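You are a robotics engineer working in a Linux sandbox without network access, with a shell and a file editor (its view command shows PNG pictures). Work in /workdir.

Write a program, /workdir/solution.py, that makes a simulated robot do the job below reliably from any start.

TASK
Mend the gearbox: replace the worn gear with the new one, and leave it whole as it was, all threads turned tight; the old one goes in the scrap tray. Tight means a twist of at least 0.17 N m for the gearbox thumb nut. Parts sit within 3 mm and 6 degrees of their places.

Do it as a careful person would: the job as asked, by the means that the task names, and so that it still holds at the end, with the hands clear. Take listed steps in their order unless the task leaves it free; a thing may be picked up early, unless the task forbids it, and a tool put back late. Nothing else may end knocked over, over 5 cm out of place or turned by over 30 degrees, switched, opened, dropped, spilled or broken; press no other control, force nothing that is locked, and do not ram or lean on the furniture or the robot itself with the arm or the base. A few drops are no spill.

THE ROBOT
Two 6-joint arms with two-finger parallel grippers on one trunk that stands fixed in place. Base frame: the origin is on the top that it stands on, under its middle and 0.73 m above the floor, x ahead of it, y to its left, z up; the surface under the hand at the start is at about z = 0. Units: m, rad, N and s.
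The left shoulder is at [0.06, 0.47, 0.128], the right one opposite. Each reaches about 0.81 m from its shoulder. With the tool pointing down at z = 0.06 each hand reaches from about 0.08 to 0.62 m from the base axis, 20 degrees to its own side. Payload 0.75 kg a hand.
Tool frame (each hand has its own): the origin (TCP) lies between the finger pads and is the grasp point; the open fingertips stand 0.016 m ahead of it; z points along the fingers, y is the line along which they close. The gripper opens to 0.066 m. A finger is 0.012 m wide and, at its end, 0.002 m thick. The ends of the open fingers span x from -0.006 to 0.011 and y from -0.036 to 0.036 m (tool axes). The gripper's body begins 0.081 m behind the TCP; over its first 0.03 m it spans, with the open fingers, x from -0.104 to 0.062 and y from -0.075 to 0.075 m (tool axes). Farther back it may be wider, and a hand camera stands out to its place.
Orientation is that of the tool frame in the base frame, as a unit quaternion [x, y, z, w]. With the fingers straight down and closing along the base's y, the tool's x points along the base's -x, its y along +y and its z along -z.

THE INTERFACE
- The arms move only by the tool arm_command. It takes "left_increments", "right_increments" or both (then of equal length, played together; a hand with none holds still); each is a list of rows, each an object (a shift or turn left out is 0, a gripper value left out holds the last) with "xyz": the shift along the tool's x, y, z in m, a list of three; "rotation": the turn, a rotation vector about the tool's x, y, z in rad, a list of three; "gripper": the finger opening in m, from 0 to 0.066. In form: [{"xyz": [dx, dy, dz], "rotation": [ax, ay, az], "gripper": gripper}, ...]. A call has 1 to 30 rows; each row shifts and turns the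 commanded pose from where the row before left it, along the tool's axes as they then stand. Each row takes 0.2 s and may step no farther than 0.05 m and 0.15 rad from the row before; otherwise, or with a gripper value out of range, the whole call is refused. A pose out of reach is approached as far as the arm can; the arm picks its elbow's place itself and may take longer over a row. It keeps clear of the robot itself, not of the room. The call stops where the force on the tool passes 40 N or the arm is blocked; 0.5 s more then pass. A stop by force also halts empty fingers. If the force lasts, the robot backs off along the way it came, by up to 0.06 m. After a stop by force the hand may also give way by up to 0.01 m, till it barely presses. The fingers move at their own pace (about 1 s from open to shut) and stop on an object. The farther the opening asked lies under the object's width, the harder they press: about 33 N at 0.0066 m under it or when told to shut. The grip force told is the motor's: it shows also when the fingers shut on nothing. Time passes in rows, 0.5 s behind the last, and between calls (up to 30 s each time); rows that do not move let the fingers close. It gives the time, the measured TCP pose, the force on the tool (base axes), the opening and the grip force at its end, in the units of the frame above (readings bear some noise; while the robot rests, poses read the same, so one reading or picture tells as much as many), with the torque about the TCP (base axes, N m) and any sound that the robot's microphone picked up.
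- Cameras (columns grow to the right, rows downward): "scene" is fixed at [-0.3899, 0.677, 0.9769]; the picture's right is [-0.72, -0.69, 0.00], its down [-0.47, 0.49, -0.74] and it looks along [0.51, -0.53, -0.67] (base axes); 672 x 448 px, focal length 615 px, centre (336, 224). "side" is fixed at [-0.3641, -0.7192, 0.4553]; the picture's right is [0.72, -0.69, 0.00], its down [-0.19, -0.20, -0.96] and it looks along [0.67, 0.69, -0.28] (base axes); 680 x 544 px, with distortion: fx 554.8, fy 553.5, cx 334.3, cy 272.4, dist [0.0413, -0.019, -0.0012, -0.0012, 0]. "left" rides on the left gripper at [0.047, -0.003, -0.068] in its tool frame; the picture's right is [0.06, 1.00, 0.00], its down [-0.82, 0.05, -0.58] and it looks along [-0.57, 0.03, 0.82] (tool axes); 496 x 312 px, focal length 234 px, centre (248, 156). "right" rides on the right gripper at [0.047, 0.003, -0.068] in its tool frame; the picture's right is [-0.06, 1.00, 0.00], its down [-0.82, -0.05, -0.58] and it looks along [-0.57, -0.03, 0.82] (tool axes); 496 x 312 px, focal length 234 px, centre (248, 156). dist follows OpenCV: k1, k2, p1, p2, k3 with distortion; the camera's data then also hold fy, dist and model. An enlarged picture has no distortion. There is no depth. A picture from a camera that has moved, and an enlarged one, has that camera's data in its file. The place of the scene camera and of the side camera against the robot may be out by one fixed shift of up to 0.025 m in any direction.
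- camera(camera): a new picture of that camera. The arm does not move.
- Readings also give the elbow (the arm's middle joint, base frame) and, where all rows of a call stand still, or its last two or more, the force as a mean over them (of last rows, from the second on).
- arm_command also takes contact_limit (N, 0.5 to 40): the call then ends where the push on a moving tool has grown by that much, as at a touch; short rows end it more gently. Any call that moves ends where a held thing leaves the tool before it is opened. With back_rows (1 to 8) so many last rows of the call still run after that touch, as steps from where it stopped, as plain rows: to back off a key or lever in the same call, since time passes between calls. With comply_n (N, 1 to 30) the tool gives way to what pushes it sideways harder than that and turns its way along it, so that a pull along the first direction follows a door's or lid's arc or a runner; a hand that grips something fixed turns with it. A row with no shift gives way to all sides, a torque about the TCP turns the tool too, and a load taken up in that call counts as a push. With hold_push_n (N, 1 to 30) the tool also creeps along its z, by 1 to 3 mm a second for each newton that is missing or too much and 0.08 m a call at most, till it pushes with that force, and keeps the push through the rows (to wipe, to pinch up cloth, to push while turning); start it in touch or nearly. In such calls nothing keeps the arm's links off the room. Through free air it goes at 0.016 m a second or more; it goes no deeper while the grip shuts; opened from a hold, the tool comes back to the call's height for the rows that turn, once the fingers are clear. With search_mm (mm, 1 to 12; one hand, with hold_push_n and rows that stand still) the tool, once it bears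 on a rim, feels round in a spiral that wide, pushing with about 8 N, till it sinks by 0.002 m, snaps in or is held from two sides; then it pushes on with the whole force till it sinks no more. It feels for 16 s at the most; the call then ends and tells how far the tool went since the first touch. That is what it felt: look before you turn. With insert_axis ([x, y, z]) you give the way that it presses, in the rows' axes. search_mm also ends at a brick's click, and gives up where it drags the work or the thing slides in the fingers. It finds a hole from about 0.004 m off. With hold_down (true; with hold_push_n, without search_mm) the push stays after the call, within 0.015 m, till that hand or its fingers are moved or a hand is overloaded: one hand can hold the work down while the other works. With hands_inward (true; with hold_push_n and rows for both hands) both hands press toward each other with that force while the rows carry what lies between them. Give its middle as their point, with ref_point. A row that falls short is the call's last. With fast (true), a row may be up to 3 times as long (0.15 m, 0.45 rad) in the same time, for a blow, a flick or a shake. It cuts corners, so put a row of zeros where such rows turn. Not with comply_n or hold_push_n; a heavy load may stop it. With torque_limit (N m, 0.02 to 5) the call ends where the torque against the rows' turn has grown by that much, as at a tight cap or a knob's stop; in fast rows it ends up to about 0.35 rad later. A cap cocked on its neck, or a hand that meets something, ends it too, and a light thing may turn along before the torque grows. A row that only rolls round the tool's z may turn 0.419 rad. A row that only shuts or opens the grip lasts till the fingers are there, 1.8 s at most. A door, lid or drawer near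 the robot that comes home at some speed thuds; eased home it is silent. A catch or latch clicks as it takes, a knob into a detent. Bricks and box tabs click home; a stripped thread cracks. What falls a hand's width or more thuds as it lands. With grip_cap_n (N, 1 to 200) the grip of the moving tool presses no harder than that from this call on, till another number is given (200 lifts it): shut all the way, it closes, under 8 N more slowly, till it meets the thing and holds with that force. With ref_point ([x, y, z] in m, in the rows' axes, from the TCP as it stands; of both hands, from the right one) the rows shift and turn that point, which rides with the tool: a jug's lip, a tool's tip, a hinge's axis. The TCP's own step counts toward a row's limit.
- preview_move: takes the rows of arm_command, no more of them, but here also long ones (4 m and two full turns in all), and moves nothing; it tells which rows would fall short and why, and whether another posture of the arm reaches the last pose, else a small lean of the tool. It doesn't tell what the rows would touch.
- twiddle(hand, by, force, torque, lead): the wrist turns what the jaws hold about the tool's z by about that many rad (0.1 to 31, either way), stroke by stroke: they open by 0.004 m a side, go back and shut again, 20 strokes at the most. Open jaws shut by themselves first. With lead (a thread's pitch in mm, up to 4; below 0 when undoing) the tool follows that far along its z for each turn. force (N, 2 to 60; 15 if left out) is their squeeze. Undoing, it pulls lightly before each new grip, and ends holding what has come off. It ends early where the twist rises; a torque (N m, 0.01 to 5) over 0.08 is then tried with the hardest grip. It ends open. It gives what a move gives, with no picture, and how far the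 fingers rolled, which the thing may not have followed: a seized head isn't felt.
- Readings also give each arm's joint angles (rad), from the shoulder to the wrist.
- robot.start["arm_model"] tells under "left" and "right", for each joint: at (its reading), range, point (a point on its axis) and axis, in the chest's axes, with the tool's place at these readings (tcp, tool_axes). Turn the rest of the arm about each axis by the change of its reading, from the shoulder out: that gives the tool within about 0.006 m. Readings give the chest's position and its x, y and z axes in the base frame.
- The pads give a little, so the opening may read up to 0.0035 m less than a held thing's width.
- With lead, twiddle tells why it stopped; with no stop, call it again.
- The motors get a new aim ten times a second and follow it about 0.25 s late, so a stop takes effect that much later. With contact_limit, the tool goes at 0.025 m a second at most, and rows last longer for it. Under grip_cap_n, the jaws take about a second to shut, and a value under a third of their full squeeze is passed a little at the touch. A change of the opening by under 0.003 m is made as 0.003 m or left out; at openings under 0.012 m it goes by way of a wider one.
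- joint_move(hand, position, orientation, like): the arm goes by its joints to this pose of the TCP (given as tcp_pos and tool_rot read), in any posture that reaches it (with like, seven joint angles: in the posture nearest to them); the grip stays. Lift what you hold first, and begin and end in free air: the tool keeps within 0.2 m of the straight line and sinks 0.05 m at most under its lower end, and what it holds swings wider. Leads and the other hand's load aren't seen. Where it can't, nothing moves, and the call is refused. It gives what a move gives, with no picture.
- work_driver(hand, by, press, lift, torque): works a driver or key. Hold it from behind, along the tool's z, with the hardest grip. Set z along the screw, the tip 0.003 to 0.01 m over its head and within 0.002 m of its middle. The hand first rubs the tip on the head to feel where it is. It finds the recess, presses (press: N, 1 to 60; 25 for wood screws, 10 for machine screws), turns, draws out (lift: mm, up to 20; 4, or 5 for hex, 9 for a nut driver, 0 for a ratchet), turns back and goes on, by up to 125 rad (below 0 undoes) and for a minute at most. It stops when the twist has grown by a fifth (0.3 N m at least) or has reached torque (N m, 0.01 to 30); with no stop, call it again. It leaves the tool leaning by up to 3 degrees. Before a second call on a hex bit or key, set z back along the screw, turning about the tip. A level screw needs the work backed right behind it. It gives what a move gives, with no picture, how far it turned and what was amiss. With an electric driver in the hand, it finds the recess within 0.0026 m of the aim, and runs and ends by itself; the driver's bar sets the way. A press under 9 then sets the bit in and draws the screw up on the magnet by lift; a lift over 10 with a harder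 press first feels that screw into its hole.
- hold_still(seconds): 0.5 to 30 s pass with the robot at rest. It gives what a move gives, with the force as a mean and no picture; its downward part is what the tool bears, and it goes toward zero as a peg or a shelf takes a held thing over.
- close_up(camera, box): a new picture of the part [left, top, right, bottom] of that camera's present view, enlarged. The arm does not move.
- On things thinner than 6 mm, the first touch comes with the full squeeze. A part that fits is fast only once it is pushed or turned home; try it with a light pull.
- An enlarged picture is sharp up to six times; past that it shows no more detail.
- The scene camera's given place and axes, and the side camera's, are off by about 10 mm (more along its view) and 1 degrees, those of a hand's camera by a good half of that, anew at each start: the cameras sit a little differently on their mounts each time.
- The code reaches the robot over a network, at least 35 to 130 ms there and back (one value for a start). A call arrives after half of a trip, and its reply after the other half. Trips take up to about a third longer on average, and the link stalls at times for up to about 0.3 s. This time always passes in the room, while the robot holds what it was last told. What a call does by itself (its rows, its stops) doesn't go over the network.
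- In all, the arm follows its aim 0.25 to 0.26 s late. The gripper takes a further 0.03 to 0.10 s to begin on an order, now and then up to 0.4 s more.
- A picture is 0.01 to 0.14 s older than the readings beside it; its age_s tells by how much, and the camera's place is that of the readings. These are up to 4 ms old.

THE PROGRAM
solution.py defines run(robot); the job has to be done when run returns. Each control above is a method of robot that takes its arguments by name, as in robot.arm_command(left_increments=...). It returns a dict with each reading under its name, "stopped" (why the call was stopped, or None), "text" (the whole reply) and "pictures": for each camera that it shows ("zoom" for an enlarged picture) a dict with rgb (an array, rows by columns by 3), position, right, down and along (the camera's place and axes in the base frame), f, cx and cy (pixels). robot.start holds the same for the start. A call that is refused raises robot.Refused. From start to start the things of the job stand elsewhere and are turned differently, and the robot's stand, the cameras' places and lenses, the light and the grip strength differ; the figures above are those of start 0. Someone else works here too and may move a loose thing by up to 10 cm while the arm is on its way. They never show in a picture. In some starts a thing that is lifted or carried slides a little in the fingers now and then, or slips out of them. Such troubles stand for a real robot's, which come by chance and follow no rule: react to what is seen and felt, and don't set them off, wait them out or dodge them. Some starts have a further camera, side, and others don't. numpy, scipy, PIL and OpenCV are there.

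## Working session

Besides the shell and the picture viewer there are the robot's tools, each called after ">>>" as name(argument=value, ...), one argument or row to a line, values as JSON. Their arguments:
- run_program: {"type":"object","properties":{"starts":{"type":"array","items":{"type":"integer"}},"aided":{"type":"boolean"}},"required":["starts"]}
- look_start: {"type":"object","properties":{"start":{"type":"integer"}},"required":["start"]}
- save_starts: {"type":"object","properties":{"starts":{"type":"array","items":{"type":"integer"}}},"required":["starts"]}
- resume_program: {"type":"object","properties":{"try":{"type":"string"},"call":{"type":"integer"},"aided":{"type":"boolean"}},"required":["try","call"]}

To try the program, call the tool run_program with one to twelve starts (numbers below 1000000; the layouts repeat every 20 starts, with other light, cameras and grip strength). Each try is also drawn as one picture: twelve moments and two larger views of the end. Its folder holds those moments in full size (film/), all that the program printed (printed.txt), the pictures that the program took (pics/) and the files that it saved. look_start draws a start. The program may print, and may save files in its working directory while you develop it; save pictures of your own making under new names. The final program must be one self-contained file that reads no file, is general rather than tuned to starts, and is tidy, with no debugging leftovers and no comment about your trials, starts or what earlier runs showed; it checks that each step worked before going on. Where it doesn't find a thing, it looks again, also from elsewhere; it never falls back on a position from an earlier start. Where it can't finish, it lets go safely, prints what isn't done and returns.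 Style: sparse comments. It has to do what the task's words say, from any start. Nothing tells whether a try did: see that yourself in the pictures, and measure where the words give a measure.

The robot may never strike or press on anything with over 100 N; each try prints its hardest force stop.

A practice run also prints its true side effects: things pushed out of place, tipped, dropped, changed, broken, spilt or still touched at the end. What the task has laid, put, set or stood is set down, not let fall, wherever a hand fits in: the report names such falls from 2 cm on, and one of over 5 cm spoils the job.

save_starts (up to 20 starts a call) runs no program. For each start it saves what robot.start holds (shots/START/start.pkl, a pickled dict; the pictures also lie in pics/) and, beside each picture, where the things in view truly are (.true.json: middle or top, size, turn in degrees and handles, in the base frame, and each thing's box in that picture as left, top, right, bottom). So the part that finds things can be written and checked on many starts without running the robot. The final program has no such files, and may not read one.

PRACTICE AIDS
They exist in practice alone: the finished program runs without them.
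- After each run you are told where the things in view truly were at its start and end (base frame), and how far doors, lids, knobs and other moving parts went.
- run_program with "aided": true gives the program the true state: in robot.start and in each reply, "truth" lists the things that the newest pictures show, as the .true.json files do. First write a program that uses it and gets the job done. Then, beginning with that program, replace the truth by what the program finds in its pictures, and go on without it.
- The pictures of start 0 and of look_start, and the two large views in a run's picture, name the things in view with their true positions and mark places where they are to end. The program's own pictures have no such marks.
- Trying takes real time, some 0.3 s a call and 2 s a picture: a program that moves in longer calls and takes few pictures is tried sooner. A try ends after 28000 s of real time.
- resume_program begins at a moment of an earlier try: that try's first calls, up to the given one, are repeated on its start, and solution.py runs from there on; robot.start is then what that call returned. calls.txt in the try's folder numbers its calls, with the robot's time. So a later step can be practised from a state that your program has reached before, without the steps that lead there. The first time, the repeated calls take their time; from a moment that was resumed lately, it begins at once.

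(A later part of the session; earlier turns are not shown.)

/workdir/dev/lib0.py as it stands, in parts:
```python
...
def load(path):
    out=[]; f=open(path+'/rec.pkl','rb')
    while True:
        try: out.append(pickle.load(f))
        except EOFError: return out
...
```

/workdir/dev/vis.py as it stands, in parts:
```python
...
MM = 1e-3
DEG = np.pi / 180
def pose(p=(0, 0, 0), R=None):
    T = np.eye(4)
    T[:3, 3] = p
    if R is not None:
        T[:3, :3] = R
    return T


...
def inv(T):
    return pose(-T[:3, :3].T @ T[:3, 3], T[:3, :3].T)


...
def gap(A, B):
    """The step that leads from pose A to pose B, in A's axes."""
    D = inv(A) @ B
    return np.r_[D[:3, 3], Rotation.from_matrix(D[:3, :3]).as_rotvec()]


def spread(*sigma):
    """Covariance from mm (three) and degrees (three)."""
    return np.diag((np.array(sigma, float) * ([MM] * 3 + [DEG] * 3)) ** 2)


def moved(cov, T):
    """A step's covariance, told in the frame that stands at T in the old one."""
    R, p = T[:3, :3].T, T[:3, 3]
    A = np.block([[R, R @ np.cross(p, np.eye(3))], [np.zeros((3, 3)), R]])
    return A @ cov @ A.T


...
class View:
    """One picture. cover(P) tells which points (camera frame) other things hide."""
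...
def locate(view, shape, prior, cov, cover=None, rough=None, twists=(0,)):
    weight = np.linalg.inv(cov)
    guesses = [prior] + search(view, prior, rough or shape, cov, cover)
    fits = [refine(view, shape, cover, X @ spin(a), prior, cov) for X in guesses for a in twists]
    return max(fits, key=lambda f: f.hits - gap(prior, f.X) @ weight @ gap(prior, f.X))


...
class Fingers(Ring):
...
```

```bash
cd /workdir; grep -h "^look" runs/011_start4/log.txt | sed 's/.*at /at /' | awk 'NR%6==0' | cut -c1-150; grep -h "^look" runs/009_start4/log.txt runs/008_start4/log.txt | tail -2 | cut -c1-250; cat > dev/t4.py <<'E'
import sys,pickle,json,time; sys.path.insert(0,'/workdir/dev')
from kit import *
np.set_printoptions(precision=1,suppress=True,linewidth=200)
U=np.array([MM]*3+[DEG]*3)
for s in range(20):
    st=pickle.load(open(f'/workdir/shots/{s}/start.pkl','rb')); line=str(s)
    for cam in ('left','right'):
        v=View(st['pictures'][cam]); T=pose(st[cam+'_tcp_pos'],Rotation.from_quat(st[cam+'_tool_rot']).as_matrix()); X=inv(v.told)@T
        f=locate(v,[Fingers(st[cam+'_width'])],X,moved(spread(4,4,9,.5,.5,.5),X))
        line+=f' | {f.share:.2f} {gap(X,f.X)/U} sd {np.sqrt(np.diag(f.cov))/U} grain {v.grain:.1f}'
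    print(line)
E
python3 dev/t4.py
```

```text
at [  0.3 -88.  101.3] G [178.1  32.   -2.2] m [ 0.75  0.13  0.    0.46  0.11 -0.  ]
at [  1.   87.8 125.9] G [173.4  34.7  -0.7] m [ 0.36 -0.09  0.    0.06 -0.01 -0.  ]
at [  0.3  88.  104.1] G [173.7  34.7  -0.4] m [0.78 0.34 0.   0.41 0.23 0.  ]
at [ 0.2 18.1 85.1] G [173.7  34.3   0.2] m [ 0.85  0.28 -0.    0.47  0.26  0.  ]
at [  0.8  36.8 118. ] G [173.8  34.5   0.3] m [ 0.95  0.26 -0.    0.46  0.17  0.  ]
at [ 0.2 -0.6 77.7] G [174.1  34.5   0.4] m [ 0.96  0.27 -0.    0.46  0.18  0.  ]
at [ 0.5 -0.9 77.7] G [175.   34.8   0.5] m [ 0.96  0.27 -0.    0.46  0.18  0.  ]
look 73.7 0.8 91 surprise [-0.05 -0.14 -0.2   0.17  0.01 -0.21] at [  0.6  86.2 101.6] G [175.8  38.    0.7] m [2.13 0.59 0.   0.44 0.46 0.  ]
look 84.5 0.8 91 surprise [ 0.1   0.15 -0.16  0.15  0.02 -0.12] at [  1.2  85.9 102.4] G [175.7  37.8   0.7] m [2.12 0.59 0.   0.44 0.47 0.  ]
0 | 0.90 [  9.3  -2.3 -11.   -0.1   0.3   0.5] sd [0.1 0.1 0.1 0.2 0.2 0.1] grain 0.9 | 0.96 [ 3.8  0.6  0.8 -0.1 -0.2 -0.3] sd [0.1 0.1 0.2 0.2 0.2 0.1] grain 1.7
1 | 0.92 [ 7.8  3.7 -0.9 -0.2  0.5  0.3] sd [0.1 0.1 0.2 0.2 0.2 0.1] grain 1.0 | 0.89 [ 13.2  -5.  -10.6   0.8   0.4  -0. ] sd [0.  0.1 0.1 0.2 0.2 0.1] grain 1.8
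2 | 0.83 [-3.2  5.  -7.3 -0.4 -0.1  0.6] sd [0.1 0.1 0.2 0.2 0.2 0.2] grain 1.1 | 0.85 [-8.5  4.6 12.5  0.1 -0.3 -0.7] sd [0.1 0.1 0.3 0.3 0.2 0.2] grain 0.9
3 | 0.84 [ 0.  -4.5  2.1  0.7  0.  -0.3] sd [0.1 0.1 0.2 0.2 0.2 0.2] grain 1.9 | 0.91 [ 0.2 -3.1  6.   0.2  0.3 -0.2] sd [0.1 0.1 0.2 0.3 0.2 0.2] grain 2.1
4 | 0.92 [ 1.2  4.1 -6.9 -0.3 -0.1  0.1] sd [0.1 0.1 0.2 0.2 0.2 0.2] grain 0.7 | 0.92 [ 3.9  5.5  5.1  0.2  0.4 -0.5] sd [0.1 0.1 0.2 0.2 0.2 0.1] grain 1.4
5 | 0.82 [ 6.3 -2.8 -0.5  0.3  0.5  0.1] sd [0.1 0.1 0.2 0.2 0.2 0.1] grain 1.7 | 0.81 [-3.5  3.4  1.  -0.3 -0.2 -0.5] sd [0.1 0.1 0.2 0.3 0.2 0.2] grain 1.1
6 | 0.76 [ 2.   1.9  5.2 -0.5  0.  -0.2] sd [0.1 0.1 0.2 0.3 0.2 0.1] grain 0.9 | 0.87 [-9.4  3.4  4.4 -0.3 -0.5 -0.5] sd [0.1 0.1 0.2 0.3 0.2 0.2] grain 2.4
7 | 0.95 [-3.9  1.9 -2.2  0.  -0.4 -0.2] sd [0.1 0.1 0.2 0.2 0.2 0.2] grain 1.3 | 0.91 [-5.9  0.2 -4.8  0.   0.1 -0.1] sd [0.1 0.1 0.2 0.2 0.2 0.2] grain 0.9
8 | 0.68 [ -1.5  -0.8 -12.1   0.   -0.2   0.4] sd [0.1 0.1 0.2 0.2 0.2 0.2] grain 2.2 | 0.86 [-2.2  4.1  0.8 -0.1 -0.1  0.2] sd [0.1 0.1 0.2 0.2 0.2 0.2] grain 1.6
9 | 0.84 [-15.4  -4.1  11.7  -0.   -0.1   0. ] sd [0.1 0.1 0.3 0.3 0.2 0.2] grain 1.5 | 0.97 [11.1  1.6 -2.9 -0.2  0.8 -0.7] sd [0.1 0.1 0.2 0.2 0.2 0.1] grain 1.2
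10 | 0.77 [ 1.7 -7.5  1.   0.1 -0.3  0.5] sd [0.1 0.1 0.2 0.3 0.2 0.2] grain 1.7 | 0.80 [10.8 -6.4 -5.  -0.   0.9  0.1] sd [0.1 0.1 0.2 0.2 0.2 0.1] grain 1.0
11 | 0.89 [ 3.2  1.4 -4.2 -0.3  0.5  0.2] sd [0.1 0.1 0.2 0.2 0.2 0.1] grain 1.2 | 0.87 [ 0.2  6.9  7.2 -0.1  0.2 -0.4] sd [0.1 0.1 0.2 0.3 0.2 0.2] grain 1.0
12 | 0.86 [-5.9 -1.7  2.5 -0.2  0.1  0.9] sd [0.1 0.1 0.2 0.3 0.2 0.2] grain 1.1 | 0.88 [-3.1  6.   8.2 -0.2  0.1 -0.1] sd [0.1 0.1 0.2 0.3 0.2 0.2] grain 1.3
13 | 0.78 [-7.   2.6  9.3 -0.3  0.2  0.1] sd [0.1 0.1 0.2 0.3 0.2 0.2] grain 2.1 | 0.87 [-11.5   4.4   2.1  -0.1  -0.7  -0.4] sd [0.1 0.1 0.2 0.3 0.2 0.2] grain 0.9
14 | 0.79 [-2.  -1.9 -4.2 -0.  -0.3  0.3] sd [0.1 0.1 0.2 0.2 0.2 0.2] grain 1.4 | 0.91 [ 3.6 -0.7 -4.6  0.1  0.3 -0.1] sd [0.1 0.1 0.2 0.2 0.2 0.1] grain 1.6
15 | 0.81 [ 2.5  0.4 -2.1 -0.1  0.1 -0.1] sd [0.1 0.1 0.2 0.2 0.2 0.1] grain 1.2 | 0.94 [ 1.5 -5.1  4.2  0.3 -0.1  0.3] sd [0.1 0.1 0.2 0.3 0.2 0.2] grain 1.0
16 | 0.84 [ 1.5 -4.4  1.5 -0.3  0.2  0.4] sd [0.1 0.1 0.2 0.2 0.2 0.2] grain 1.2 | 0.93 [-1.  -0.6  5.2  0.5  0.1 -0.4] sd [0.1 0.1 0.2 0.2 0.2 0.2] grain 0.9
17 | 0.72 [-5.  -0.8 11.2 -0.1 -0.2  0. ] sd [0.1 0.1 0.3 0.3 0.2 0.2] grain 1.7 | 0.91 [-1.8 -0.2 -4.  -0.5 -0.3  0.5] sd [0.1 0.1 0.2 0.2 0.2 0.2] grain 1.1
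18 | 0.81 [ 0.1 -0.8  0.6  0.2  1.1 -0.1] sd [0.1 0.1 0.2 0.3 0.2 0.2] grain 0.8 | 0.86 [  7.5   2.8 -11.4   0.2   0.7  -0.1] sd [0.1 0.1 0.1 0.2 0.2 0.1] grain 1.8
19 | 0.72 [ 2.   1.9 -7.3  0.2  0.2 -0.4] sd [0.1 0.1 0.2 0.2 0.2 0.2] grain 1.7 | 0.92 [ 2.9 -0.4 -8.   0.2  0.3  0.3] sd [0.1 0.1 0.2 0.2 0.2 0.2] grain 1.1
```

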